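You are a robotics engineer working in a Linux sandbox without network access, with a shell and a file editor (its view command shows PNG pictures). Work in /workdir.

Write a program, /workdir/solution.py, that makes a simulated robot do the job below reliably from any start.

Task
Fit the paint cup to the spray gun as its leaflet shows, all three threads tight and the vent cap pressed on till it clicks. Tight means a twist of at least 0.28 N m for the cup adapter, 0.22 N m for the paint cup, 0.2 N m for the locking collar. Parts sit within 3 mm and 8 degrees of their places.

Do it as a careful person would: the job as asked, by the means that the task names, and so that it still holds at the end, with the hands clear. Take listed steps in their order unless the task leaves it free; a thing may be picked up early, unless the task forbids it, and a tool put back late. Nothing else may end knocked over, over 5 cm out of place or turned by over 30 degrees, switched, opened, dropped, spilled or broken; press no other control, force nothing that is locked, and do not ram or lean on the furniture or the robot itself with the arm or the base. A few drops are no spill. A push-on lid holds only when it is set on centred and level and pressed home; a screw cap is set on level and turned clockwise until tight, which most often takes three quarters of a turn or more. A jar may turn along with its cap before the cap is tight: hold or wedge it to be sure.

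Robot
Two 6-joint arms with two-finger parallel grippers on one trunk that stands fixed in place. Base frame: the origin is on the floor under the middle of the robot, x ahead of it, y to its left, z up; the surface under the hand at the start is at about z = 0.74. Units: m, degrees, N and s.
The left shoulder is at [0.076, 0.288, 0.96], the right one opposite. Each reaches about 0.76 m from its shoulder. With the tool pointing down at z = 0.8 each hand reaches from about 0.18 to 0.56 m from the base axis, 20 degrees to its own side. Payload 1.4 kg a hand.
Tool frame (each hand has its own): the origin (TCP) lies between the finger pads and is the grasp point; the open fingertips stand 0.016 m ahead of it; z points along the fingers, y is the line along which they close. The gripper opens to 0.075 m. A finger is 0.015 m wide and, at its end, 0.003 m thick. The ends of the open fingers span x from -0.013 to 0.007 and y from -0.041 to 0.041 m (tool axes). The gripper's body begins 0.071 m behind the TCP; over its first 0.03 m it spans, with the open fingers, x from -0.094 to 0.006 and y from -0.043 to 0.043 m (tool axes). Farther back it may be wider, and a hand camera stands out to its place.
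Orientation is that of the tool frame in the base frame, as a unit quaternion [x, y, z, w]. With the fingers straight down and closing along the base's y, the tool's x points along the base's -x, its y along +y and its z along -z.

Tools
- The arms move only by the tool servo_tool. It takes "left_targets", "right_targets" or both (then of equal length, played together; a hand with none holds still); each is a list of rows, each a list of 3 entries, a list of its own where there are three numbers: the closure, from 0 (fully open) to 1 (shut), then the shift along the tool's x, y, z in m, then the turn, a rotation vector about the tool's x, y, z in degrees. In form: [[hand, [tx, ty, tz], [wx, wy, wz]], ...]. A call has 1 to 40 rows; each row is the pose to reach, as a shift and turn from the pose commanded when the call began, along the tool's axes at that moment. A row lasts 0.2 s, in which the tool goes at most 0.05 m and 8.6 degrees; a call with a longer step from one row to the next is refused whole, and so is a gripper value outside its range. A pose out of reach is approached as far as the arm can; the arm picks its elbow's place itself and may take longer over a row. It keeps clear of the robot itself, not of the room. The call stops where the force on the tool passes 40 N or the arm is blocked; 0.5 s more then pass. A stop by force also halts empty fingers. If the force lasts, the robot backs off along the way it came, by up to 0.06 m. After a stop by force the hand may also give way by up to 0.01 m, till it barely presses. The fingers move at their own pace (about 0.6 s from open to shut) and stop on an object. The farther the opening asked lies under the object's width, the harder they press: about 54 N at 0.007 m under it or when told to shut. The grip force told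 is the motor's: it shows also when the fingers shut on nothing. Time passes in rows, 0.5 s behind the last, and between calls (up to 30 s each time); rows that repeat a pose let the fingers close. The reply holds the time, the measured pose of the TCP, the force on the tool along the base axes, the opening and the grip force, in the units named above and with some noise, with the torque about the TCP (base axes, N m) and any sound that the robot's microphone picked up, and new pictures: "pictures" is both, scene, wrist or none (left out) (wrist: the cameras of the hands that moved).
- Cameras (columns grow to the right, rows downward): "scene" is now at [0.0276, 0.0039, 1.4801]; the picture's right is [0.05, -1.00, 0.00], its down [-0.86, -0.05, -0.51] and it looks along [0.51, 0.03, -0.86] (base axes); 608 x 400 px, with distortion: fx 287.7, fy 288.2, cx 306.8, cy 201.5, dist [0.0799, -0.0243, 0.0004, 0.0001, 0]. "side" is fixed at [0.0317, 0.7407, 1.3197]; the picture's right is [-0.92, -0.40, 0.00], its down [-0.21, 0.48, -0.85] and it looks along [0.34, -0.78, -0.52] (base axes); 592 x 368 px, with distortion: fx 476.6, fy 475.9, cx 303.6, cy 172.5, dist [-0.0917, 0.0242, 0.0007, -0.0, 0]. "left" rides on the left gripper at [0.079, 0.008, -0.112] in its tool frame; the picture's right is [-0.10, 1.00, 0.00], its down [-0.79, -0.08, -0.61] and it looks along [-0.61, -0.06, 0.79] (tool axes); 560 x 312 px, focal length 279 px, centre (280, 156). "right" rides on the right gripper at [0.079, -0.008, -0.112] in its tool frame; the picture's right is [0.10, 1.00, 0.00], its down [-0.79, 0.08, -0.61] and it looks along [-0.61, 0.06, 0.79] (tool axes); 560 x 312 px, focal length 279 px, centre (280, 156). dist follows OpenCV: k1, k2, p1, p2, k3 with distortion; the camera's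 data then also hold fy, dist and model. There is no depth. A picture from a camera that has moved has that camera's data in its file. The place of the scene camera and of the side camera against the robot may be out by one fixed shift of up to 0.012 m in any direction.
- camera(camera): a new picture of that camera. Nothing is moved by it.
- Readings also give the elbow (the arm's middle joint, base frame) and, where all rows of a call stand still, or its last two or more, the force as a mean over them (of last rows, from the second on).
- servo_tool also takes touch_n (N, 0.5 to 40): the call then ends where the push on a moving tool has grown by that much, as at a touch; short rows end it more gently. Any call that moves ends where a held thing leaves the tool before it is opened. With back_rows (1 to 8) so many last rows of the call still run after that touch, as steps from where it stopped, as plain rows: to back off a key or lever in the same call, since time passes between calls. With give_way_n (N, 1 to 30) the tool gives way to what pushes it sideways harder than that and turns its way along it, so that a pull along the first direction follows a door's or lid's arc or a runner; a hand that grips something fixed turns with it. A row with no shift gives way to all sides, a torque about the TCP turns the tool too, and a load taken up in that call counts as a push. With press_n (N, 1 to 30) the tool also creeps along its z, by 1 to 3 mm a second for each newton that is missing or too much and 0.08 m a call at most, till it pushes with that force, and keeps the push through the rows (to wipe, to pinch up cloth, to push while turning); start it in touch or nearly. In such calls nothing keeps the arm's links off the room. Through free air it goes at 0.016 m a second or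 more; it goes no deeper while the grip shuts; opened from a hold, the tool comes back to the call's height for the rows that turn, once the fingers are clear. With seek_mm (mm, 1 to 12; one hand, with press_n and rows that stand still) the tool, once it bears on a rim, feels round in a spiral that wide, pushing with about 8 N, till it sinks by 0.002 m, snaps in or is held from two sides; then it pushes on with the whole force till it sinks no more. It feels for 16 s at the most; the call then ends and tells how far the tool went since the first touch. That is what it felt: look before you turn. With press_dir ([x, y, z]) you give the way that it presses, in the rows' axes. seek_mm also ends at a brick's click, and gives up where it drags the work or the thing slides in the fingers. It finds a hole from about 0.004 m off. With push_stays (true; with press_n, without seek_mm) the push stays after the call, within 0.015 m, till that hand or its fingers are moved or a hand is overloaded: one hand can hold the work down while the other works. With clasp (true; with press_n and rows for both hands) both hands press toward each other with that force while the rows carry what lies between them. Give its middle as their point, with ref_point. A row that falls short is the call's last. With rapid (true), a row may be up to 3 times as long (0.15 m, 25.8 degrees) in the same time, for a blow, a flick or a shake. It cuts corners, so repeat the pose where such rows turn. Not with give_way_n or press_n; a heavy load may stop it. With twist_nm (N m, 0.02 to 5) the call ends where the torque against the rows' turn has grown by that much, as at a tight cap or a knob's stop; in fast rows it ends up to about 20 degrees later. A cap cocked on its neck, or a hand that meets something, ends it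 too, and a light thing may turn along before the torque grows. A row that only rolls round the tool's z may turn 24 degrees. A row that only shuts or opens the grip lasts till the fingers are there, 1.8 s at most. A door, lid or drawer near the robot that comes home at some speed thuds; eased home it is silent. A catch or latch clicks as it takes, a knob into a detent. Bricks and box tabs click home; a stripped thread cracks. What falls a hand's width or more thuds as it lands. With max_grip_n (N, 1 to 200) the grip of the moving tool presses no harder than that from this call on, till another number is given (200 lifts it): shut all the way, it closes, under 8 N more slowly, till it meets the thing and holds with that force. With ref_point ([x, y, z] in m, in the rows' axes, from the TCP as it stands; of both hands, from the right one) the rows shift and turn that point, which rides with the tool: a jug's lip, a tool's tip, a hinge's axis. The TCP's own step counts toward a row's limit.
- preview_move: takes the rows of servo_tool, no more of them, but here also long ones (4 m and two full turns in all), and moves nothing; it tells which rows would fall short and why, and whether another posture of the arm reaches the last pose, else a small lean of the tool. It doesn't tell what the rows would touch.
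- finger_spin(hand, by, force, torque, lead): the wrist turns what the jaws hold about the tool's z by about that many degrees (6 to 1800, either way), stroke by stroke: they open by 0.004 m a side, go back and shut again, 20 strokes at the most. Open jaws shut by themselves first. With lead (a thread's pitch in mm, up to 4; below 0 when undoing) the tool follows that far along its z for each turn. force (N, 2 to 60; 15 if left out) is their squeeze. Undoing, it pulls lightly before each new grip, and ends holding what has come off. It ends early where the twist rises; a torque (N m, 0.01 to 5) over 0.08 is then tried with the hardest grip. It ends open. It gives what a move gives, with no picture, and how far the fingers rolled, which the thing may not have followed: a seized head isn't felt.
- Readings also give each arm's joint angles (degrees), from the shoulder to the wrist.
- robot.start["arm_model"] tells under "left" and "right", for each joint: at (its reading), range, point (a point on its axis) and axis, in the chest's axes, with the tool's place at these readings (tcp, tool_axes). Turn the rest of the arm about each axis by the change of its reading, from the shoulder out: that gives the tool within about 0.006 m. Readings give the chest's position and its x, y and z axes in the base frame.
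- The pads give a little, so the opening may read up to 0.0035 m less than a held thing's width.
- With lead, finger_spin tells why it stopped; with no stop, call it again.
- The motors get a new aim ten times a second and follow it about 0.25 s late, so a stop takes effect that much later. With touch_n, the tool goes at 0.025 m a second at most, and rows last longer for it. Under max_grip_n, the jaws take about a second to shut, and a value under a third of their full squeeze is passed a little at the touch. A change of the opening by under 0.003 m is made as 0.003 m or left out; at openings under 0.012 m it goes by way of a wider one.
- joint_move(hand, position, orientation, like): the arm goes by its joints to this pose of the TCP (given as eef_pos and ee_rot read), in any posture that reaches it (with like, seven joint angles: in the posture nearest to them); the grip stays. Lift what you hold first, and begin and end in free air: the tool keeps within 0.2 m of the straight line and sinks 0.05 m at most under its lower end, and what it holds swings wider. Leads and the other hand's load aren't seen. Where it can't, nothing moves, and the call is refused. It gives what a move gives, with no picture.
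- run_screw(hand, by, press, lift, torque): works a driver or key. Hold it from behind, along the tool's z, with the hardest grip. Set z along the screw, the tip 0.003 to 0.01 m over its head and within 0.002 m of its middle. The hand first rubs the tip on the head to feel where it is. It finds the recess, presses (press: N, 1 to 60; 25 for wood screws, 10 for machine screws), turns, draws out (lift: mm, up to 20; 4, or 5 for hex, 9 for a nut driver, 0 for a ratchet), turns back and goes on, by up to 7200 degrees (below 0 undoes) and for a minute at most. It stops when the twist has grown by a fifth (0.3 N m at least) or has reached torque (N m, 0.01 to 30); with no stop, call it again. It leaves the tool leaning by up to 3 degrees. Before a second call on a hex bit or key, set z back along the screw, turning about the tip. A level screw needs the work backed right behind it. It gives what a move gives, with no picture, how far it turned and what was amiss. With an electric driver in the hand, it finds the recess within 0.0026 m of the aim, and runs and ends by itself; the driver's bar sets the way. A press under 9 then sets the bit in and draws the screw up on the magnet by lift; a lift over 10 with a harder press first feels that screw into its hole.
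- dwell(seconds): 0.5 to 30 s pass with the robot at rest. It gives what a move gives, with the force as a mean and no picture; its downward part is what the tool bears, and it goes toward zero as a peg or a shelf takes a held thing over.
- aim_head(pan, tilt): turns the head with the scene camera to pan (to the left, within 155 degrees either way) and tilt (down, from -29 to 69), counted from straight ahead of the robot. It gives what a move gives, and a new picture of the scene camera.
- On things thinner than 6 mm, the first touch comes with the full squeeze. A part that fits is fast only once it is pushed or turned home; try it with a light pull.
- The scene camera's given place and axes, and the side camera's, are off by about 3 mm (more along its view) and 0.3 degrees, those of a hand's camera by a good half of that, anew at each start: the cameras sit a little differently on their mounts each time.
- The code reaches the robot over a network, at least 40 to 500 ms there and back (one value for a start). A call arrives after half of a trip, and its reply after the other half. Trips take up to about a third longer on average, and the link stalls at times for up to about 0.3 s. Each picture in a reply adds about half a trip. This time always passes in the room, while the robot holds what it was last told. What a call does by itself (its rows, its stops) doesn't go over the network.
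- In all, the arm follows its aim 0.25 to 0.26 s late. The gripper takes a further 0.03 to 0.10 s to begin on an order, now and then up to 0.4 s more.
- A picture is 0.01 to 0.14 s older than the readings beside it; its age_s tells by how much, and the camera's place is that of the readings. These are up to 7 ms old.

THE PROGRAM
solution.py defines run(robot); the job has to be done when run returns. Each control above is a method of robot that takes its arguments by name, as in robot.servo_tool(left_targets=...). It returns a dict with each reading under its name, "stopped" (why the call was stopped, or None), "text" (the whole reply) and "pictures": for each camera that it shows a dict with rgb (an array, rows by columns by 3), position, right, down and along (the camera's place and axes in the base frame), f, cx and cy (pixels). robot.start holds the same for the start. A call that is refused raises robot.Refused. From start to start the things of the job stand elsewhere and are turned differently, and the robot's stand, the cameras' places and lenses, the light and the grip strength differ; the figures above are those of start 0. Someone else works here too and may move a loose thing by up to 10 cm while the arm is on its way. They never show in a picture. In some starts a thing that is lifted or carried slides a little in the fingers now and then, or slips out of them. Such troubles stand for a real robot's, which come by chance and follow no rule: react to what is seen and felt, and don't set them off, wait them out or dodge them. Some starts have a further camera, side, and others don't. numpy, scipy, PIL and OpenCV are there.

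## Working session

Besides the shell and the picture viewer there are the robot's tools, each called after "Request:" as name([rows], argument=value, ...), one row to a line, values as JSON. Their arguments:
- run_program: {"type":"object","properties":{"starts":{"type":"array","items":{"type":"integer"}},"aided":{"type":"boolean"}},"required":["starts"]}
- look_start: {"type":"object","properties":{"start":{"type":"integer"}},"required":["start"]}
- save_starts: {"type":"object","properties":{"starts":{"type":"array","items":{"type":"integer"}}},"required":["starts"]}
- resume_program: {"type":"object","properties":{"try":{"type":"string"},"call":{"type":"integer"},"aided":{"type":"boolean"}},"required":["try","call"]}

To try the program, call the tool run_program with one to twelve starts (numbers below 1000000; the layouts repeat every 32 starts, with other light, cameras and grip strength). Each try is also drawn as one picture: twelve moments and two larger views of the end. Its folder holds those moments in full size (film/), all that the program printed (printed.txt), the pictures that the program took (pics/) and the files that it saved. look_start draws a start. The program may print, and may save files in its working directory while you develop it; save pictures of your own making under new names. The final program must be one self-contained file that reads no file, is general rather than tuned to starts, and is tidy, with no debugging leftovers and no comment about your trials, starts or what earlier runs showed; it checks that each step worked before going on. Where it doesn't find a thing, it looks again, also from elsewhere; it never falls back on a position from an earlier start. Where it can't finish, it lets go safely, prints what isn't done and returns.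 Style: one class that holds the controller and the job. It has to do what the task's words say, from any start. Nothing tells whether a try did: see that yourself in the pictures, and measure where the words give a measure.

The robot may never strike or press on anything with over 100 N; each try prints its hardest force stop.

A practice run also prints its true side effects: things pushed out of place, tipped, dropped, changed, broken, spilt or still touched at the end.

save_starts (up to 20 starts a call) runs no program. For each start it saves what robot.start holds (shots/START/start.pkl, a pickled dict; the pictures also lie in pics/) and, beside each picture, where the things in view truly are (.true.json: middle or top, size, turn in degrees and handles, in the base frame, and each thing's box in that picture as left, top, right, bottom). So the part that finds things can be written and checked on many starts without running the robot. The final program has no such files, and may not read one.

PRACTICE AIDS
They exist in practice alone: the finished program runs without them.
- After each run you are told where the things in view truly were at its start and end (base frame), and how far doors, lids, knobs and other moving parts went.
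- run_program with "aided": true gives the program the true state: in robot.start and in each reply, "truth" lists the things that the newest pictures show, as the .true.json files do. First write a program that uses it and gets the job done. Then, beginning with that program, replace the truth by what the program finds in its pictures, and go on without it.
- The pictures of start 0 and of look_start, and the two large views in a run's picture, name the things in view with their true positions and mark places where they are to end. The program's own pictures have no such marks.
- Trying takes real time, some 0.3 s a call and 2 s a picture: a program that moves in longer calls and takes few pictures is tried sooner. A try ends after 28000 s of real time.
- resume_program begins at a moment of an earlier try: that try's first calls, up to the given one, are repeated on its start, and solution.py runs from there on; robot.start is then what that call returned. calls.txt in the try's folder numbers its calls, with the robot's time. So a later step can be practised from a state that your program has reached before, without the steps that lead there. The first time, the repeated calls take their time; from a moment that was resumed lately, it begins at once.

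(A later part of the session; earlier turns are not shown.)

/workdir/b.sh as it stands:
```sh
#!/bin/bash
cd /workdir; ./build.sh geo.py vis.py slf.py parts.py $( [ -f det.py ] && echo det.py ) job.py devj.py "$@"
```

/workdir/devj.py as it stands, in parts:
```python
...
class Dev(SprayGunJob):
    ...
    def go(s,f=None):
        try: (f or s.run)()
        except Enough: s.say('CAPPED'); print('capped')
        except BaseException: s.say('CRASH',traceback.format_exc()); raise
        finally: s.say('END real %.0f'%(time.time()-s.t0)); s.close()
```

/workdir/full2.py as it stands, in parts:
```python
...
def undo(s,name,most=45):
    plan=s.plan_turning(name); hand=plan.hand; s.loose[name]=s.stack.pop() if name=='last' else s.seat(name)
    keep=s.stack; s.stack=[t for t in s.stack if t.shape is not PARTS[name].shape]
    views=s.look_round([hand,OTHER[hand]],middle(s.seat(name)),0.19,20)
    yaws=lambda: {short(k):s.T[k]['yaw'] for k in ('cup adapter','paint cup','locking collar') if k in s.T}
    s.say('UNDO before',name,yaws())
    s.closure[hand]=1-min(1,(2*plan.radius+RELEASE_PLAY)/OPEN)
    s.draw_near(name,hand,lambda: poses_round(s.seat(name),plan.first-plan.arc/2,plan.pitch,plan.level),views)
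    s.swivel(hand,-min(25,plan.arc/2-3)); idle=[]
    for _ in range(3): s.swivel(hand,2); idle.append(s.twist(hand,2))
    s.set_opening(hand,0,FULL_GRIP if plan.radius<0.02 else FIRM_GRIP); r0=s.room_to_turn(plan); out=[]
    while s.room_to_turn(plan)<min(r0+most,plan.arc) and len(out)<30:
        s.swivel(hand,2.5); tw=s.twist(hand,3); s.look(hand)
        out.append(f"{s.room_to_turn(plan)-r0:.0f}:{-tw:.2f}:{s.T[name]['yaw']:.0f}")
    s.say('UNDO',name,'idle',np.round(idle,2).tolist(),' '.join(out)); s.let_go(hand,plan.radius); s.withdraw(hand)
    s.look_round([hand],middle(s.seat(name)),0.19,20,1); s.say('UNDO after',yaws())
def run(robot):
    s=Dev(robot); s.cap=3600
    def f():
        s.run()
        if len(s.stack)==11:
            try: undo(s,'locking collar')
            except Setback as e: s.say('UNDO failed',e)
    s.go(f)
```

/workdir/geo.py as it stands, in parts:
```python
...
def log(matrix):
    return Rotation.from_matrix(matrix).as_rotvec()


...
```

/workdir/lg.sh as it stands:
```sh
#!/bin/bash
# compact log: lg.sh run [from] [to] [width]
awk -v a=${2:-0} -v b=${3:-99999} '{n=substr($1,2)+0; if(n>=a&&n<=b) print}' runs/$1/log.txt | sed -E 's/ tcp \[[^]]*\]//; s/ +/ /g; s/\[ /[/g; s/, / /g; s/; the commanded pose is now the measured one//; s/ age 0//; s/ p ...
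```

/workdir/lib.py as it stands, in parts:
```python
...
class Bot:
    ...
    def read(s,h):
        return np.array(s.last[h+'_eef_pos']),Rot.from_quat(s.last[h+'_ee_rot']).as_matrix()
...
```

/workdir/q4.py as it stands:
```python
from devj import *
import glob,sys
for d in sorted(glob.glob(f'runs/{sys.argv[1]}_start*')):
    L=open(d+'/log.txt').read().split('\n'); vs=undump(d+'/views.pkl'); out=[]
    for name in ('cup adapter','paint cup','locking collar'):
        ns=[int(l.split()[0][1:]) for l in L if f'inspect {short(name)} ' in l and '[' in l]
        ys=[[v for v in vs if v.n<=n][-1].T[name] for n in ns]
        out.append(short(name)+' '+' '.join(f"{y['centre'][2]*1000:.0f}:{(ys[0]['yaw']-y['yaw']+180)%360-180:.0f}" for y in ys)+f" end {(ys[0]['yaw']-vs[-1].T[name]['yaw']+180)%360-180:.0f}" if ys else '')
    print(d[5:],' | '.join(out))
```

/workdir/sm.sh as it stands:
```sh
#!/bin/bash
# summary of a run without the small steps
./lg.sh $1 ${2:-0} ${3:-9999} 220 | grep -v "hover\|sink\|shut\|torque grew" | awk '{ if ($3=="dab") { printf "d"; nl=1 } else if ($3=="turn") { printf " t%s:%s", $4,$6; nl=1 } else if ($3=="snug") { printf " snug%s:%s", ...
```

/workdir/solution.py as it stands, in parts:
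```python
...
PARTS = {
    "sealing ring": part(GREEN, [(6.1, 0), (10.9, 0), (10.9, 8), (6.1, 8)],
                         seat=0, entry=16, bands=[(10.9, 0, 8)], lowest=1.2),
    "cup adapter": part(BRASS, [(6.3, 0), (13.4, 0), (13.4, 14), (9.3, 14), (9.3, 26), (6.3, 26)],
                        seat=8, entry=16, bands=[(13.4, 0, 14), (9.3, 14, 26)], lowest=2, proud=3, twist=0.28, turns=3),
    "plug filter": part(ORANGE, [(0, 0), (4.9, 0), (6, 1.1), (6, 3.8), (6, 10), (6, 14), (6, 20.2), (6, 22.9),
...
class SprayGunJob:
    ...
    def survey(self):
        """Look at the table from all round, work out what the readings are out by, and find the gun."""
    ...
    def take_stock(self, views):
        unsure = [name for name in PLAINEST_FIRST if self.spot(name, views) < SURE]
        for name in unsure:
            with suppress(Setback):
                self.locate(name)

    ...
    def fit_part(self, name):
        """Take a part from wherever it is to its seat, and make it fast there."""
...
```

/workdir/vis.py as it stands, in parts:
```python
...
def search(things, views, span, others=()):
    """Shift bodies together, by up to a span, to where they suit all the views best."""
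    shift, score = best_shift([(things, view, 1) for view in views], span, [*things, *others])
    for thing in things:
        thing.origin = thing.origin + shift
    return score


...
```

```bash
cd /workdir && n=$(grep "==== cup liner" runs/032_start522/log.txt | head -1 | sed -E 's/^\[([0-9]+).*/\1/'); ./lg.sh 032_start522 $n 9999 260 | head -90; grep -B3 -A6 "passed its limit" runs/032_start540/log.txt | cut -c1-220; grep -B8 -A8 "cannot be set down" runs/032_start521/log.txt | cut -c1-200
```

```text
[480 969] inspect cup 0.60 at [-0.1 -0.1 -0.4] lean 0.8 gun [0.1 -0.3] vs truth [0.4 -1.4 -0.4] tilt 0
[480 969] ==== cup liner real 1875
[486 981] close liner 0.64 [127.3 162.8 -99. ] tilt 16 vs truth [-1.7 0.8 -3. ] tilt 15
[486 981] plan liner left r 26 pitch 20 level 43.0 contact 8.0 play 20 cost 0.0/1.6 z [6.9 -0.2 -99.8] 
[489 993] sight 0.68 sup 0.74 moved [-1. 0.3 0.5] own [84.7 -5.6 -174.4]
[494 1002] shut lag [-2.2 0.1 1.4] F [3.0 0.1 0.6] T [0.04 0.01 -0.02] w 0.0483 24.1
[497 1006] grip own 0.52 0 3.6 vs truth [0.2 0.5 -5. ] tilt 16
[500 1012] grip own 0.42 0 1.0 vs truth [3.7 -4.1 -2.8] tilt 1
[508 1027] line liner own 0.72 0 0.0 at [-3.5 0.4 49.5] lean 0.4 gun [0.6 -0.2] vs truth [1.6 -2. 1. ] tilt 1
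[510 1032] hover part [0.2 -0.5 33.8] lag [-0.8 -0. 2.2] F [-0.4 0.9 0.0] T [-0.01 -0.01 0.0] w 0.0483 24.9
[511 1034] dab 9 part [2. -1.8 32.3] lag [0.4 -1.1 7.1] F [0.1 -0.4 2.8] T [0.05 0.1 -0.02] w 0.0483 24.0
[512 1037] dab 8 part [2.6 -1.7 32. ] lag [1.7 -1.8 6.8] F [0.2 -1.2 3.6] T [0.07 0.03 0.01] w 0.0483 23.9
[513 1040] dab 7 part [2.4 -1.8 31.6] lag [2.7 -2.6 6.2] F [0.9 -1.8 3.6] T [0.03 0.05 0.01] w 0.0483 23.4
[514 1042] dab 6 part [2.9 -1.8 31.5] lag [4. -3.3 6.1] F [0.4 -1.0 3.7] T [0.08 0.02 0.0] w 0.0483 23.4
[515 1045] dab 5 part [2.4 -2.4 31.6] lag [4.5 -4.6 6.1] F [0.9 -1.1 3.0] T [0.09 0.05 0.02] w 0.0483 23.7
[516 1047] dab 4 part [1.3 -0.9 33.8] lag [4.5 -4.2 8.3] F [2.1 -1.3 3.5] T [0.03 0.04 0.01] w 0.0483 23.8
[517 1050] dab 3 part [-1.9 0.8 34.8] lag [2.2 -3. 9.3] F [-0.1 -0.7 6.1] T [0.04 0.09 -0.02] w 0.0483 23.7
[518 1052] dab 2 part [-3.2 2.3 35.9] lag [-0.1 -1.2 10.4] F [-0.4 0.3 4.0] T [0.01 0.08 0.0] w 0.0483 24.2
[519 1055] dab 1 part [-3.3 2.1 35.8] lag [-1.7 -0.2 10.4] F [-0.1 0.6 4.4] T [-0.01 0.07 0.03] w 0.0483 23.6
[520 1057] dab 0 part [-1.8 1.1 35.1] lag [-1.9 -0.3 9.9] F [0.3 0.7 4.3] T [0.03 0.08 -0.02] w 0.0483 24.0
[528 1071] line liner own 0.55 0 3.8 at [-4.8 3.6 38.2] lean 0.5 gun [0.6 -0.2] vs truth [1.3 -0.6 2.7] tilt 9
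[530 1076] hover part [1.2 -0.6 35.9] lag [-0.5 0. 2.5] F [1.7 -0.6 0.4] T [-0.03 0.0 0.03] w 0.0483 24.0
[531 1077] hover part [1.2 -0.4 34.1] lag [0.4 -0.3 2.4] F [1.3 0.6 2.5] T [0.06 0.07 0.01] w 0.0483 24.0
[532 1080] dab 9 part [3.2 -2.1 32.3] lag [1.8 -1.7 7.3] F [0.9 0.1 4.3] T [0.04 0.01 0.01] w 0.0483 23.4
[533 1082] dab 8 part [2.5 -1.4 33.3] lag [2.5 -2. 8.2] F [-0.5 -1.6 1.0] T [0.02 0.04 0.01] w 0.0483 23.4
[534 1085] dab 7 part [1.8 -1.2 33.4] lag [2.6 -2.4 8.3] F [0.4 0.0 3.1] T [0.0 0.08 -0.01] w 0.0483 23.4
[535 1087] dab 6 part [0.2 -0.6 34. ] lag [1.9 -2.3 8.9] F [1.3 -0.1 5.1] T [0.04 0.12 -0.02] w 0.0483 22.8
[536 1090] dab 5 part [0.4 -0.5 34. ] lag [1.9 -2.5 8.9] F [0.0 0.1 3.2] T [0.0 0.08 0.01] w 0.0483 23.2
[537 1092] dab 4 part [2.1 -1.1 33.6] lag [3.4 -3.1 8.4] F [0.2 -1.0 3.8] T [0.02 0.08 0.01] w 0.0483 22.8
[538 1095] dab 3 part [-0.7 0.4 34.5] lag [1.6 -2.2 9.3] F [0.8 -0.2 2.8] T [0.02 0.06 0.01] w 0.0483 23.2
[539 1097] dab 2 part [0.5 -0.1 34.2] lag [2.3 -2.5 9. ] F [0.6 -0.3 4.1] T [0.0 0.07 0.02] w 0.0483 23.2
[540 1100] dab 1 part [0.9 -0.4 34.1] lag [2.6 -2.8 8.9] F [0.6 -0.1 2.1] T [0.01 0.05 0.04] w 0.0481 23.2
[541 1102] dab 0 part [0.2 -0.5 33.9] lag [2.3 -3. 8.7] F [1.2 0.6 3.1] T [-0.04 0.07 -0.02] w 0.0481 23.0
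[549 1116] line liner own 0.31 0 6.3 at [-5.9 2.9 30.5] lean 1.4 gun [0.7 -0.2] vs truth [5. -5. -8.] tilt 37
[551 1121] hover part [0.4 0.7 32.7] lag [-0.8 0.8 -0.5] F [0.1 -0.5 1.1] T [-0.02 0.01 -0.01] w 0.0481 23.0
[552 1123] hover part [0.9 -0. 33. ] lag [-0.2 0.7 -1.8] F [-1.0 0.0 -0.8] T [0.03 0.06 -0.03] w 0.0481 22.5
[553 1125] dab 9 part [0.6 -0.4 27.3] lag [-0.1 0.3 -1.8] F [0.5 0.2 0.1] T [0.0 0.01 -0.03] w 0.0481 23.2
[554 1127] sink 7.4 part [2.2 -1.8 24.6] lag [0.7 -0.4 5.5] F [0.1 -0.7 2.6] T [0.04 0.07 -0.02] w 0.0481 22.5
[555 1129] sink 13.0 part [7.3 -6.1 20.1] lag [5.5 -4.7 11.1] F [1.6 -0.6 5.8] T [0.0 0.13 0.0] w 0.0481 22.6
[563 1144] line liner own 0.37 8 24.2 at [8.7 -13.7 -2.6] lean 11.8 gun [0.4 -0.3] vs truth [5. -9.8 -33.6] tilt 40
[572 1165] line liner own 0.31 0 3.6 at [4.7 -4.6 43. ] lean 2.4 gun [0.9 -0.1] vs truth [5.5 -8.4 -34.5] tilt 50
[574 1170] hover part [-0.5 0.1 35.9] lag [-5. 0.9 -3.2] F [-0.7 -0.3 -1.2] T [-0.01 -0.03 -0.02] w 0.0481 22.8
[575 1172] hover part [1.2 -0.2 35.8] lag [-4.5 0.8 -1.7] F [0.0 0.1 -0.3] T [0.04 -0.04 0.02] w 0.0481 22.9
[576 1175] dab 9 part [1.6 -1. 24. ] lag [-3.1 -0.6 -5. ] F [2.3 -1.5 0.5] T [0.0 0.01 -0.04] w 0.0481 22.6
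[577 1177] sink 0.0 part [1.1 0.4 13.3] lag [-2.4 0.2 -5.7] F [2.6 -0.7 0.6] T [0.0 0.0 -0.01] w 0.0481 22.6
[578 1179] sink 0.3 part [0.6 -0.8 7. ] lag [-2.4 -0.7 -5.4] F [3.5 -1.4 0.8] T [0.01 0.05 -0.01] w 0.0481 22.4
[579 1180] sink 0.5 part [0.5 0.4 3.7] lag [-2.1 0.1 -5.2] F [1.5 -0.7 0.5] T [0.0 0.02 0.03] w 0.0481 23.4
[580 1181] sink 3.4 part [1.1 0.6 3.6] lag [-1.6 0.7 -2.3] F [2.7 -1.8 2.9] T [0.04 0.01 0.05] w 0.0481 23.0
[581 1183] sink 6.0 part [0.8 -0.6 3.1] lag [-1.7 0.1 0.3] F [0.6 -0.8 2.6] T [0.03 0.0 0.0] w 0.0481 22.6
[582 1184] sink 8.8 part [1.4 -1.1 2.9] lag [-1.4 -0.4 3.1] F [0.6 -1.3 4.2] T [0.08 0.04 0.0] w 0.0481 22.6
[590 1200] line liner own 0.41 0 1.0 at [3.6 -4.9 0. ] lean 4.2 gun [0.8 -0.1] vs truth [6.2 -10. -36.5] tilt 49
[592 1205] > left hand out of reach approached as far as the arm can: row 1 (row 1: joint 4 at its end (1 is at the shoulder); short by 0.004 m and 0.0 degrees)
[592 1205] hover part [-3. 1.8 32.6] lag [0. 0. 0.] F [-1.9 0.3 -1.0] T [0.01 0.0 0.05] w 0.0481 23.1
[593 1207] hover part [-0.6 -0.9 32.7] lag [-1.3 -0.6 -1.6] F [1.2 -0.7 0.8] T [0.0 0.05 0.0] w 0.0481 22.4
[594 1209] dab 9 part [1.3 -0.3 29.6] lag [0.2 -0.4 0.8] F [-0.7 0.0 0.1] T [-0.03 0.01 0.01] w 0.0481 22.7
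[595 1211] sink 0.0 part [0.2 -0. 15.5] lag [0.5 -0.6 -3.4] F [-0.2 1.1 0.2] T [-0.02 0.02 0.0] w 0.0481 23.2
[596 1213] sink 0.8 part [0.1 -0.1 8.5] lag [0.4 -0.7 -2.6] F [0.9 -0.7 -0.3] T [0.01 0.04 0.02] w 0.0481 23.0
[597 1214] sink 0.1 part [0.2 -0.2 3.6] lag [0.7 -0.8 -3.2] F [-0.8 -0.7 1.1] T [-0.01 0.03 0.04] w 0.0481 22.5
[598 1216] sink 0.8 part [0.3 -0.9 1.3] lag [0.3 -1.3 -2.5] F [-1.2 -1.0 -0.3] T [0.05 0.0 -0.02] w 0.0481 22.9
[599 1217] sink 3.8 part [0.5 0.1 1.3] lag [0.9 -0.9 0.5] F [0.5 -1.3 2.0] T [0.0 0.0 -0.02] w 0.0481 22.8
[600 1218] sink 6.7 part [1.3 0.2 1.2] lag [1.2 -0.5 3.4] F [2.3 -2.1 4.2] T [0.07 0.04 0.03] w 0.0481 22.6
[608 1236] line liner own 0.44 0 7.0 at [1.4 -2.5 -9.2] lean 0.8 gun [0.8 0.2] vs truth [5.3 -10. -47.8] tilt 53
[619 1257] inspect liner 0.57 at [-8.6 12.5 40.6] lean 60.6 gun [0.8 -0.3] vs truth [2.1 -1. 0.4] tilt 61
[619 1257] plan liner right r 26 pitch 50 level 44.2 contact 9.5 play 20 cost 1.4/3.2 z [12. 36.6 -92.3] 
[624 1275] sight 0.47 sup 0.64 moved [-0.2 3.7 3.4] own [72. 34.5 -156.4]
[627 1280] shut lag [1.6 -1.5 -1.1] F [0.8 1.1 2.2] T [0.0 0.01 -0.01] w 0.0483 20.9
[634 1296] line liner own 0.75 0 6.2 at [-7.7 13. 40.2] lean 60.7 gun [0.4 0.1] vs truth [1.4 -0.7 0.2] tilt 59
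[636 1302] SETBACK the cup liner cannot be held upright over the gun in this grip
[638 1306] SETBACK the left arm found no clear way
[640 1312] SETBACK the left arm found no clear way
[642 1317] SETBACK the left arm found no clear way
[644 1323] SETBACK the left arm found no clear way
[646 1329] SETBACK the left arm found no clear way
[653 1353] grip own 0.35 0 0.0 vs truth [1.5 1.4 -0. ] tilt 2
[655 1356] sink 0.4 part [-18. -282.4 -146.2] lag [1.8 -2.3 0.2] F [1.1 -0.1 1.0] T [0.0 0.03 -0.04] w 0.0483 21.2
[656 1358] sink 1.0 part [-18.3 -282.1 -148.9] lag [1.6 -2.1 0.7] F [0.2 0.3 0.4] T [0.02 0.0 0.0] w 0.0483 20.9
[657 1359] sink 1.1 part [-17.6 -281.6 -151.7] lag [2.2 -1.6 0.9] F [0.3 0.4 1.2] T [-0.05 0.0 -0.02] w 0.0483 20.8
[658 1360] sink 1.0 part [-18.3 -281.8 -154.9] lag [1.6 -1.8 0.7] F [-0.1 0.1 0.9] T [-0.04 -0.03 0.0] w 0.0483 20.9
[659 1362] sink 0.2 part [-18.2 -281.5 -158.7] lag [1.6 -1.4 -0.1] F [-0.8 0.4 0.5] T [0.01 0.01 0.01] w 0.0483 20.9
[660 1363] sink 0.0 part [-18.1 -281.8 -161.9] lag [1.8 -1.8 -0.3] F [-0.4 -1.8 1.1] T [0.0 0.01 -0.01] w 0.0483 21.2
[661 1364] sink 2.7 part [-15.9 -280.8 -162.2] lag [3.4 -1. 2.4] F [0.4 0.8 1.0] T [-0.01 0.02 0.0] w 0.0483 20.8
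[662 1366] sink 5.1 part [-14.2 -279.8 -162.8] lag [4.7 -0.1 4.7] F [0.1 0.4 2.3] T [-0.05 0.06 0.0] w 0.0483 20.9
[663 1367] sink 7.9 part [-10.6 -278.8 -163. ] lag [7.7 0.5 7.5] F [-0.4 1.3 2.7] T [-0.08 0.03 -0.06] w 0.0478 24.8
[664 1369] sink 10.6 part [-7.6 -278.6 -163.3] lag [10.1 0.6 10.2] F [-1.4 -0.1 4.3] T [-0.09 0.06 -0.01] w 0.0478 24.7
[673 1383] close liner 0.74 [-12.9 -281.6 -88.5] tilt 1 vs truth [-2.9 -0.6 3.5] tilt 0
[673 1383] plan liner right r 26 pitch 50 level 44.2 contact 9.5 play 20 cost 0.0/1.8 z [65. 37.7 -66. ] 
[676 1404] sight 0.51 sup 0.71 moved [0. 0.2 -2.1] own [119. 80.9 -76.9]
[679 1409] shut lag [1.9 -2.1 -0.3] F [0.3 0.2 0.7] T [-0.04 0.06 0.0] w 0.0476 22.1
[682 1413] grip own 0.28 0 1.7 vs truth [-1.8 -1.9 0.4] tilt 0
[684 1417] > heard: thud | stopped in row 8 (right hand): the held thing left the tool
[70 150] close ring 0.85 [-157.4  304.3 -114.9] tilt 38 vs truth [-1.4 -3.7 -1.9] tilt 37 age 0
[70 150] plan ring left r 11 pitch -15 level 8.5 contact 5.5 play 20 cost 0.7/9.8 z [ 40.8  -6.2 -91.1] GOAL [-105.4  188.3 -110. ] [  0.   0. 100.]
[73 184] sight 0.65 sup 0.67 moved [-0.2  1.3  0.9] own [ 125.6   15.3 -115.9]
[75 187]    > stopped in row 2 (left hand): the force on the tool passed its limit at 40 N (the readings are from after the stop); the commanded pose is now the measured one
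[77 190] shut part  tcp [328.1 310.4 756.8] lag [-0.   1.   0.5] F [1.0, 0.1, 0.5] T [0.02, 0.03, -0.03] w 0.0203 23.9
[80 193] grip own 0.56 0 2.2 vs truth [ 0.6 -3.1 -2.3] tilt 32 age 0
[83 198] grip own 0.65 0 2.1 vs truth [-1.9 -2.6  0. ] tilt 5 age 0
[85 201] sink 2.6 part [-105.1  187.7 -104.2] tcp [390.5 190.1 772.6] lag [0.9 0.6 1.8] F [-1.0, 0.2, 0.5] T [0.02, -0.01, 0.01] w 0.0203 24.0
[86 202] sink 3.9 part [-104.7  187.2 -107.3] tcp [390.9 189.6 769.5] lag [1.3 0.1 3.1] F [-1.2, 0.0, 0.1] T [-0.03, 0.01, -0.02] w 0.0203 24.3
[87 203] sink 3.2 part [-105.7  187.  -110.9] tcp [389.9 189.4 765.8] lag [ 0.3 -0.1  2.4] F [-0.7, 0.4, 0.5] T [-0.02, 0.02, 0.0] w 0.0203 24.2
[297 490] tight 56.8 tw 0.49 part  tcp [396.5   4.3 888.7] lag [ 0.8 -1.1 -1.9] F [0.1, -1.0, 0.4] T [0.02, 0.05, 0.41] w 0.0256 55.6
[306 501] inspect adapter 0.71 at [0.3 0.3 0.2] lean 0.3 gun [ 0.1 -0.3] vs truth [0.3 0.2 0.2] tilt 0 age 0
[306 501] ==== plug filter real 1395
[312 510] close filter 0.43 [ 125.5  121.5 -118.8] tilt 90 vs truth [-0.5  0.5 -1.8] tilt 90 age 0
[312 510] plan filter right r 6 pitch -50 level 14.1 contact 17.5 play 20 cost 17.5/34.3 z [ 60.3  23.6 -76.2] GOAL [ -13.3 -243.3 -107.1] [   0. -100.    0.]
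[318 554] sight 0.37 sup 0.58 moved [ 0.1 -1.7  0. ] own [129.9  53.7 -56.9]
[322 560] shut part  tcp [514.2 121.  750.6] lag [-0.9  7.3 10. ] F [0.9, 0.9, 0.6] T [0.01, 0.06, 0.0] w 0.0112 22.4
[325 562] grip own 0.44 0 1.4 vs truth [ 1.2  2.1 -2.6] tilt 87 age 0
[325 562] SETBACK the plug filter cannot be set down
[328 575] grip own 0.44 16 3.7 vs truth [ 3.2  1.2 -4.9] tilt 87 age 0
[330 577] sink 0.0 part [  -3.4 -241.8 -121.3] tcp [ 368.5 -239.2  770.6] lag [-1.6  0.9 -0.1] F [0.8, 0.0, 0.7] T [-0.04, 0.01, 0.02] w 0.0112 21.7
[331 579] sink 0.6 part [  -3.3 -241.9 -123.7] tcp [ 368.6 -239.3  768.1] lag [-1.5  0.8  0.5] F [-0.6, -0.2, 0.5] T [-0.04, -0.02, 0.01] w 0.0112 22.0
[332 580] sink 0.4 part [  -3.7 -240.8 -126.9] tcp [ 368.2 -238.3  764.9] lag [-2.   1.9  0.2] F [0.7, -0.5, 2.3] T [-0.04, 0.01, 0.05] w 0.0112 22.2
[333 580] sink 0.7 part [  -3.7 -242.1 -129.6] tcp [ 368.2 -239.4  762.1] lag [-2.   0.7  0.5] F [-1.2, 0.0, 1.6] T [0.02, 0.05, -0.01] w 0.0112 22.0
[334 582] sink 1.0 part [  -3.2 -242.1 -132.2] tcp [ 368.7 -239.5  759.5] lag [-1.5  0.6  0.8] F [-1.4, 0.0, 3.9] T [0.03, 0.05, -0.01] w 0.0112 21.4
[335 582] sink 4.0 part [  -1.8 -240.8 -132.2] tcp [ 370.  -238.3  759.1] lag [-0.3  1.9  3.6] F [-2.5, -0.6, 4.3] T [-0.02, 0.06, 0.01] w 0.0112 21.6
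[344 593] close filter 0.53 [ -18.8 -242.7 -107.9] tilt 88 vs truth [-0.8  0.3  0.1] tilt 90 age 0
```

View /workdir/runs/032_start522/film.png

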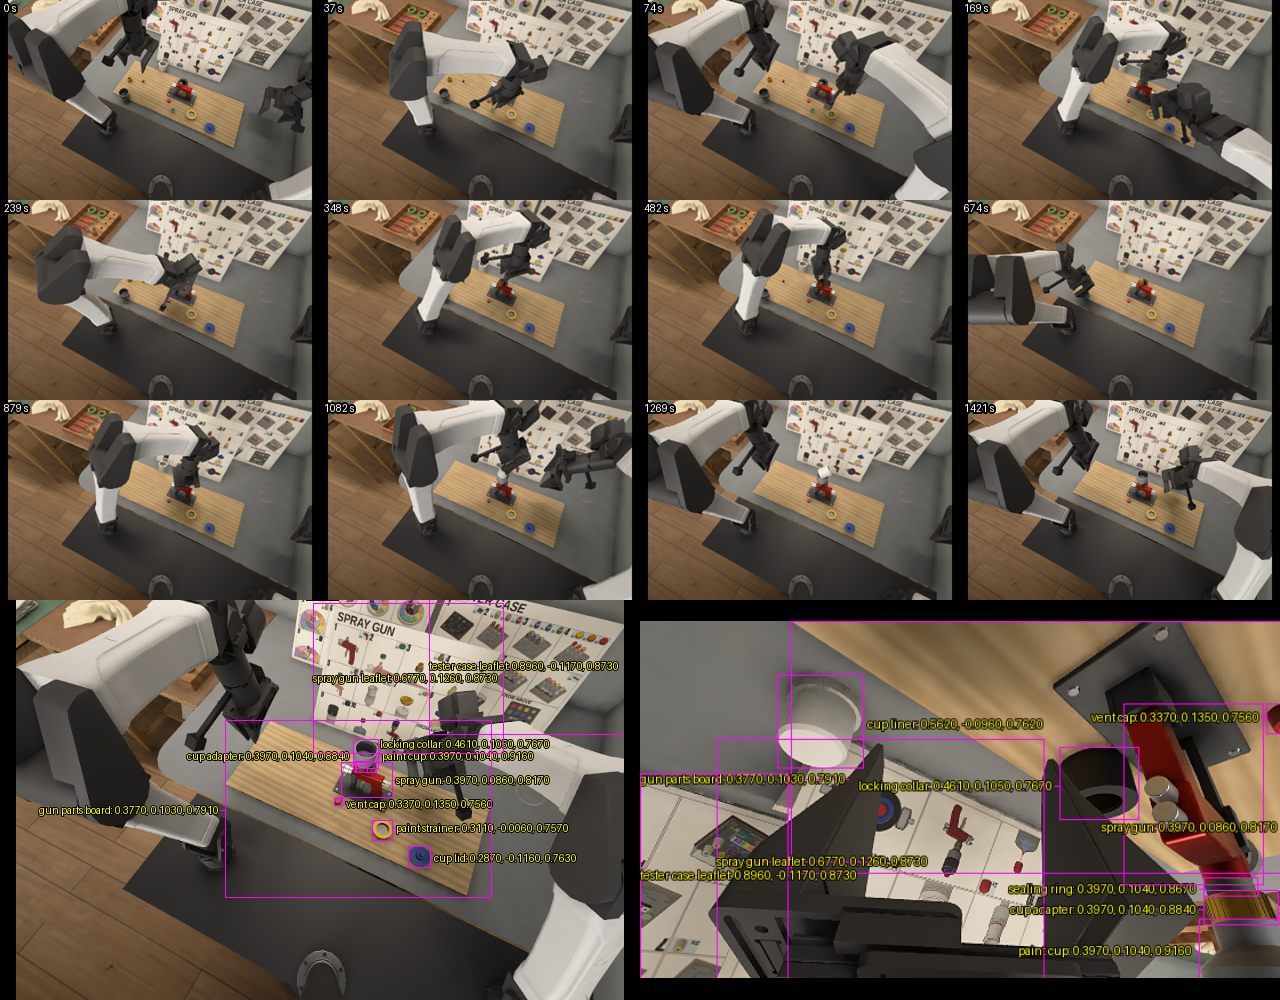

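```bash
cd /workdir && for s in 572 512 533; do echo "== $s"; ./sm.sh 032_start$s 0 9999 120 | grep -E " T[0-9]|turning" | sed -E 's/ t[0-9]+:[-0-9.]+//g' | cut -c1-700; done; python q4.py 032
```

```text
== 572
[210 406] turning left pitch 25 level 10.4 arc 120.0
 T2.9:0.08 T6.5:0.17 T10.1:0.18 T13.3:0.19 T16.6:0.25 T18.6:0.19 T22.4:0.31 T23.4:0.32 T25.1:0.31 T26.5:0.34 T27.8:0.37 T29.0:0.35 T30.5:0.35 T32.3:0.36 T33.8:0.31 T35.3:0.26 T37.8:0.26 T40.3:0.19 T44.4:0.16 T48.4:0.13 T51.7:0.19 T54.6:0.32 T56.0:0.30 T57.5:0.32 T59.2:0.37 T60.4:0.32 T61.8:0.33 T63.5:0.32 T65.0:0.27 T67.8:0.20 T71.1:0.19 T3.3:0.15 T6.3:0.16 T10.0:0.29 T11.8:0.31 T13.2:0.33 T14.4:0.28 T16.0:0.32 T17.4:0.34 T19.0:0.32 T20.9:0.31 T22.1:0.29 T23.8:0.28 T26.3:0.25 T28.6:0.25 T30.7:0.35 T32.1:0.28 T33.8:0.36 T35.0:0.35 T36.5:0.36 T38.0:0.40 T39.9:0.36 T41.3:0.34 T42.9:0.29 T45.1:0.28 T47.1:0.27 T49.4:0.21 T53.1:0.16 T56.6:0.20 T60.0:0.21 T62.5:0.29 T64.0:0.33 T65.5:0.33 T66.7:0.34
[605 1039] turning left pitch 35 level 34.9 arc 125.0
 T3.5:0.06 T7.7:0.10 T11.5:0.08 T15.2:0.06 T19.3:0.08 T23.0:0.08 T27.5:0.06 T31.7:0.04 T35.2:0.12 T39.2:0.09 T43.2:0.07 T46.8:0.07 T50.9:0.09 T55.4:0.06 T59.3:0.08 T63.1:0.07 T66.8:0.08 T70.8:0.06 T3.2:0.23 T6.2:0.22 T8.9:0.21 T12.5:0.22 T15.9:0.28 T17.9:0.29 T20.2:0.27 T22.2:0.34 T23.1:0.41 T24.6:0.49
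[1009 1748] turning left pitch 35 level 25.3 arc 105.0
 T3.0:0.23 T5.9:0.21 T9.0:0.23 T12.5:0.22 T15.8:0.29 T17.8:0.26 T20.4:0.32 T22.6:0.31 T24.4:0.31 T26.4:0.37 T27.8:0.42
== 512
[211 385] turning right pitch 10 level 9.1 arc 155.0
 T2.8:0.09 T6.6:0.11 T10.2:0.17 T13.8:0.29 T15.0:0.23 T17.5:0.34 T19.1:0.29 T20.9:0.35 T21.9:0.34 T23.7:0.34 T24.6:0.38 T25.9:0.40 T27.6:0.38 T29.1:0.41 T30.5:0.43 T32.0:0.47 T33.3:0.49 T35.1:0.41 T36.5:0.35 T38.2:0.37 T39.8:0.39 T41.4:0.37 T43.2:0.33 T44.6:0.28 T46.1:0.32 T47.6:0.33 T48.7:0.39 T50.6:0.40 T51.5:0.38 T53.2:0.41 T54.8:0.44 T56.1:0.48 T57.7:0.44 T59.2:0.45 T60.6:0.44 T62.3:0.40 T63.9:0.41 T65.1:0.36 T67.0:0.35 T68.9:0.32 T70.1:0.30 T1.7:0.28 T2.9:0.30 T4.7:0.22 T7.5:0.30 T8.6:0.33 T10.0:0.34 T11.4:0.38 T12.7:0.38 T13.6:0.41 T15.4:0.40 T17.1:0.40 T18.4:0.43 T19.9:0.43 T21.2:0.43 T22.8:0.40 T24.3:0.36 T26.0:0.36 T27.6:0.32 T29.6:0.32 T31.3:0.21 T34.9:0.25 T36.9:0.24 T39.0:0.28 T4
[624 998] turning right pitch 20 level 34.0 arc 125.0
 T2.1:0.23 T5.1:0.20 T8.2:0.24 T11.0:0.27 T13.1:0.30 T14.9:0.31 T16.4:0.30 T18.4:0.31 T20.4:0.32 T21.2:0.38 T22.6:0.50
[960 1603] turning right pitch 30 level 12.7 arc 125.0
 T2.8:0.19 T6.2:0.26 T8.5:0.26 T11.2:0.23 T14.1:0.25 T16.6:0.26 T19.2:0.28 T21.1:0.30 T22.0:0.44
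== 533
[208 392] turning left pitch 40 level 11.1 arc 110.0
 T3.1:0.09 T6.7:0.15 T10.5:0.22 T13.3:0.16 T17.0:0.21 T20.4:0.25 T22.8:0.22 T25.7:0.27 T28.0:0.32 T29.3:0.29 T31.7:0.23 T34.9:0.24 T37.4:0.21 T41.0:0.29 T42.8:0.27 T44.7:0.33 T46.5:0.36 T47.5:0.35 T48.7:0.37 T51.1:0.38 T52.6:0.39 T53.6:0.37 T55.5:0.34 T57.2:0.35 T58.1:0.32 T59.9:0.34 T61.7:0.36 T63.4:0.28 T65.4:0.24 T68.5:0.25 T70.8:0.29 T2.6:0.27 T4.6:0.27 T6.5:0.31 T8.3:0.33 T9.7:0.36 T10.8:0.34 T12.6:0.33 T14.1:0.34 T15.3:0.38 T17.0:0.35 T18.7:0.34 T20.0:0.24 T23.1:0.28 T25.2:0.25 T28.3:0.16 T31.9:0.20 T34.9:0.36 T36.4:0.31 T37.8:0.34 T39.2:0.30 T41.0:0.37 T42.4:0.37 T44.2:0.33 T45.5:0.30 T47.7:0.34 T49.7:0.26 T52.1:0.22 T54.7:0.28 T56.7:0.33 T57.8:0.32 T59.4:0.37 T61.0:0.37 T62.6:0.36 T6
[575 963] turning left pitch 40 level 35.1 arc 95.0
 T3.4:0.20 T6.9:0.26 T9.6:0.23 T12.8:0.31 T15.1:0.30 T17.4:0.31 T19.2:0.32 T21.2:0.29 T23.4:0.38 T24.4:0.53
[1024 1806] turning left pitch 45 level 13.2 arc 95.0
 T2.6:0.23 T5.9:0.24 T8.8:0.21 T12.4:0.25 T15.5:0.27 T18.7:0.28 T21.1:0.26 T24.0:0.28 T27.0:0.18 T29.9:0.51
032_start512 adapter 887:0 884:40 end 39 | cup 920:0 916:2 end 0 | collar 960:0 954:1 end -45
032_start513 adapter 887:0 884:25 end 29 | cup 920:0 916:8 end 4 | collar 960:0 954:3 end -43
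032_start515 adapter 887:0 884:23 end 25 | cup 920:0 916:6 end 2 | collar 960:0 954:2 end -43
032_start517 adapter 887:0 884:33 end 32 | cup 920:0 916:2 end -1 | collar 960:0 954:3 end -45
032_start521 adapter 887:0 884:22 end 30 | cup 920:0 916:12 end 9 | collar 960:0 954:2 end -42
032_start522 adapter 887:0 884:24 end 30 | cup 920:0 916:6 end 6 | 
032_start531 adapter 887:0 884:28 end 29 | cup 920:0 916:3 end 1 | collar 960:0 954:2 end -45
032_start533 adapter 887:0 884:28 end 29 | cup 920:0 916:3 end 0 | collar 960:0 954:2 end -44
032_start534 adapter 887:0 884:20 end 20 | cup 920:0 916:5 end 1 | collar 960:0 954:4 end -43
032_start536 adapter 887:0 884:32 end 30 | cup 920:0 916:3 end -1 | collar 960:0 954:4 end -44
032_start540 adapter 887:0 884:30 end 30 | cup 920:0 916:3 end -1 | collar 960:0 954:1 end -47
032_start572 adapter 887:0 884:27 end 29 | cup 920:0 916:4 end 3 | collar 960:0 954:3 end -44
```

```bash
cd /workdir && cat > q11.py <<'E'
import glob,re,collections,numpy as np
rows=[]
for f in sorted(glob.glob('runs/0[23]*/log.txt')):
    run=f.split('/')[1]
    if int(run[:3])<25: continue
    for l in open(f):
        m=re.search(r'\[(\d+) \d+\] line (\w+) own ([\d.-]+) (\d+) ([\d.]+) at .* lean ([\d.]+) .*vs truth \[([^\]]*)\] tilt (\d+) age (\d+)',l)
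        if m: rows.append((m[2],float(m[3]),int(m[4]),float(m[6]),int(m[8]),np.array(m[7].split(),float),run,int(m[1])))
for name in 'ring adapter filter cup liner strainer lid collar cap'.split():
    r=[x for x in rows if x[0]==name]; print(name,len(r),np.percentile([x[1] for x in r],[0,2,10,50,90]).round(2))
for x in rows:
    if abs(x[3]-x[4])>6 or np.abs(x[5]).max()>5: print(x)
E
python q11.py; sed -n 60,175p vis.py
```

```text
ring 40 [0.68 0.7  0.79 0.87 0.97]
adapter 24 [0.75 0.75 0.75 0.83 0.9 ]
filter 27 [0.37 0.39 0.42 0.57 0.72]
cup 28 [0.73 0.73 0.81 0.92 0.98]
liner 37 [0.31 0.31 0.41 0.65 0.75]
strainer 31 [0.69 0.71 0.74 0.96 1.06]
lid 22 [0.82 0.82 0.84 0.91 0.99]
collar 47 [0.85 0.88 0.97 1.11 1.21]
cap 22 [0.72 0.75 0.81 0.91 0.99]
('filter', 0.72, 0, 0.2, 179, array([ 1.1, -0.7, -0.2]), '032_start521', 396)
('filter', 0.44, 0, 0.9, 179, array([ 1.1, -0.1,  0.1]), '032_start521', 411)
('liner', 0.55, 0, 0.5, 9, array([ 1.3, -0.6,  2.7]), '032_start522', 528)
('liner', 0.31, 0, 1.4, 37, array([ 5., -5., -8.]), '032_start522', 549)
('liner', 0.37, 8, 11.8, 40, array([  5. ,  -9.8, -33.6]), '032_start522', 563)
('liner', 0.31, 0, 2.4, 50, array([  5.5,  -8.4, -34.5]), '032_start522', 572)
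('liner', 0.41, 0, 4.2, 49, array([  6.2, -10. , -36.5]), '032_start522', 590)
('liner', 0.44, 0, 0.8, 53, array([  5.3, -10. , -47.8]), '032_start522', 608)
('filter', 0.41, 0, 4.0, 1, array([  1.9,  -2.2, -12.2]), '032_start531', 428)
('filter', 0.37, 0, 4.3, 2, array([  1.2,  -3.5, -12. ]), '032_start531', 449)
('filter', 0.57, 0, 4.6, 3, array([ -1.1,  -0.5, -11.3]), '032_start531', 472)
('filter', 0.57, 0, 1.6, 3, array([  0.4,  -0.9, -14.9]), '032_start540', 537)
    """Rows of (corner, share of the next side, angle or nan for a side's own limb)."""
    if spacing not in shape.samples:
        rows = []
        for i, ((r, _), step) in enumerate(zip(shape.corners, shape.steps)):
            if r > 0:
                n = max(10, int(2 * np.pi * r / spacing))
                rows += [(i, 0, (k + 0.5) * 2 * np.pi / n, 0) for k in range(n)]
            if shape.normals[i, 0] > 0.1:
                n = int(np.linalg.norm(step) / spacing + 0.3)
                rows += [(i, (k + 0.5) / n, 0, side) for k in range(n) for side in (-1, 1)]
        shape.samples[spacing] = np.array(rows).T
    return shape.samples[spacing]


def outline(thing, eye, spacing):
    """The edges of a body that an eye sees, in the body's own axes (u, v, axis)."""
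    shape, frame = thing.shape, np.array([*across(thing.axis), thing.axis])
    eye = frame @ (eye - thing.origin)
    out, bearing = np.hypot(*eye[:2]) + 1e-9, np.arctan2(eye[1], eye[0])
    index, share, angle, side = outline_samples(shape, spacing)
    index = index.astype(int)
    r, z = (shape.corners[index] + share[:, None] * shape.steps[index]).T
    after, before = shape.normals[index], shape.normals[index - 1]
    limb = side != 0
    cos = (after[:, 0] * r - after[:, 1] * (eye[2] - z)) / (np.maximum(after[:, 0], 0.01) * out)
    angle = np.where(limb, side * np.arccos(np.clip(cos, -1, 1)), angle)
    facing = [n[:, 0] * (out * np.cos(angle) - r) + n[:, 1] * (eye[2] - z) > 0 for n in (before, after)]
    convex = before[:, 0] * after[:, 1] - before[:, 1] * after[:, 0] > 0
    crease = facing[0] & facing[1] & ~limb
    keep = np.where(limb, np.abs(cos) < 1, crease | (convex & (facing[0] | facing[1])))
    radial = np.c_[np.cos(angle + bearing), np.sin(angle + bearing), np.zeros(len(r))]
    points = radial * r[:, None] + z[:, None] * UP
    keep[keep] = ~hidden(points[keep], unit(eye - points[keep]), body(shape, np.zeros(3)))
    tangent = np.where(limb[:, None], radial * -after[:, 1:] + after[:, :1] * UP, np.cross(UP, radial))
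    mean = np.where(limb[:, None], after, after + before)
    normal = radial * mean[:, :1] + mean[:, 1:] * UP
    points, tangent, normal = points[keep], tangent[keep], unit(normal[keep])
    beside = points + 0.001 * normal
    rim = ~crease[keep] & ~hidden(beside, unit(beside - eye), body(shape, np.zeros(3)), 24)
    return Record(points=points @ frame, tangent=tangent @ frame, normal=normal @ frame, rim=rim)


def hand_distance(points, width):
    """Rough signed distance of points, in tool axes, from the two fingers and their rail."""
    x, y, z = points[..., 0], np.abs(points[..., 1]) - width / 2, points[..., 2]
    finger = np.maximum.reduce([-y, y - finger_thickness(z), z - 0.016, x - 0.007, 0.7 * (finger_back(z) - x),
                                -0.085 - z])
    rail = np.maximum.reduce([z + 0.06, -0.09 - z, x - 0.008, -0.1 - x, y + width / 2 - 0.062])
    return np.minimum(finger, rail)


def behind_hand(points, eye, hand):
    """Which points a hand (place, axes, opening) hides from the eye."""
    place, axes, width = hand
    points, eye = (points - place) @ axes, (eye - place) @ axes
    result = np.zeros(len(points), bool)
    for level in width / 2 + np.array([0, 0.003, 0.008, 0.014, 0.02]):
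        for side in (-1, 1):
            t = (side * (level + 1e-5) - points[:, 1]) / (eye[1] - points[:, 1] + 1e-9)
            crossing = points + t[:, None] * (eye - points)
            crossing[:, 1] = side * (level + 0.0015)
            result |= (t > 0) & (t < 1) & (hand_distance(crossing, width) < 0.0012)
    for level in (-0.06, -0.085):
        t = (level - points[:, 2]) / (eye[2] - points[:, 2] + 1e-9)
        result |= (t > 0) & (t < 1) & (hand_distance(points + t[:, None] * (eye - points), width) < 0.002)
    return result


def behind_box(points, eye, block):
    start, way = (points - block.centre) @ block.axes, (eye - points) @ block.axes
    crossings = (np.array([[-1], [1]])[..., None] * (block.half - 0.003) - start) / (way + 1e-12)
    enter, leave = crossings.min(0).max(1), crossings.max(0).min(1)
    return (enter < leave) & (enter > 0) & (enter < 1)


def in_sight(view, points):
    """Which points show in a view, past the hands and the fixed things."""
    keep = in_picture(view, project(view, points)) & ((points - view.eye) @ view.axes[:, 2] > 0.03)
    for block in view.blocks:
        keep[keep] = ~behind_box(points[keep], view.eye, block)
    for hand in view.hands:
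        near = segment_distance(view.eye, points, hand[0] - 0.04 * hand[1][:, 2]) < 0.14
        keep[keep & near] = ~behind_hand(points[keep & near], view.eye, hand)
    return keep


def project(view, points):
    local = (points - view.eye) @ view.axes
    return local[..., :2] / np.maximum(local[..., 2:], 0.01) * view.focal + view.centre


def in_picture(view, pixels, margin=3):
    height, width = view.rgb.shape[:2]
    return ((pixels > margin) & (pixels < [width - 1 - margin, height - 1 - margin])).all(-1)


def sample(image, pixels):
    """The image's values at an array of pixel places, rows by columns by 2."""
    return cv2.remap(image, pixels.astype(np.float32), None, cv2.INTER_LINEAR, borderMode=cv2.BORDER_REPLICATE)


def seen_outline(thing, view, others=(), pixels=3.0):
    """The part of a body's outline that shows in a view, past the hands and other bodies."""
    metres = pixels * np.linalg.norm(middle(thing) - view.eye) / view.focal
    edge = outline(thing, view.eye, 0.001 * 1.5 ** round(np.log(metres / 0.001) / np.log(1.5)))
    points = thing.origin + edge.points
    keep, edge.whole = in_sight(view, points), len(points)
    for other in others:
        keep[keep] = ~hidden(points[keep], unit(view.eye - points[keep]), other, 24)
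    for name, value in vars(edge).items():
        if name != "whole":
            setattr(edge, name, value[keep])
    return edge


def edge_map(view):
```

```bash
cd /workdir && python - <<'E'
s=open('full2.py').read()
s=s[:s.index('def run(robot)')]+'''def run(robot):
    s=Dev(robot); s.cap=3600
    def f():
        s.take_stock(s.survey())
        for n in list(PARTS)[:2]: s.fit_part(n)
        if s.stack[0].origin[1]>0.08: return undo(s,'cup adapter',60)
        for n in list(PARTS)[2:4]: s.fit_part(n)
        undo(s,'paint cup',60)
    s.go(f)
'''
s=s.replace("""{s.T[name]['yaw']:.0f}")""","""{s.T[name]['yaw']:.0f}:{s.T['cup adapter']['yaw']:.0f}")""")
open('full3.py','w').write(s)
E
./b.sh full3.py; python -m py_compile solution.py && echo ok
```

```text
ok
```

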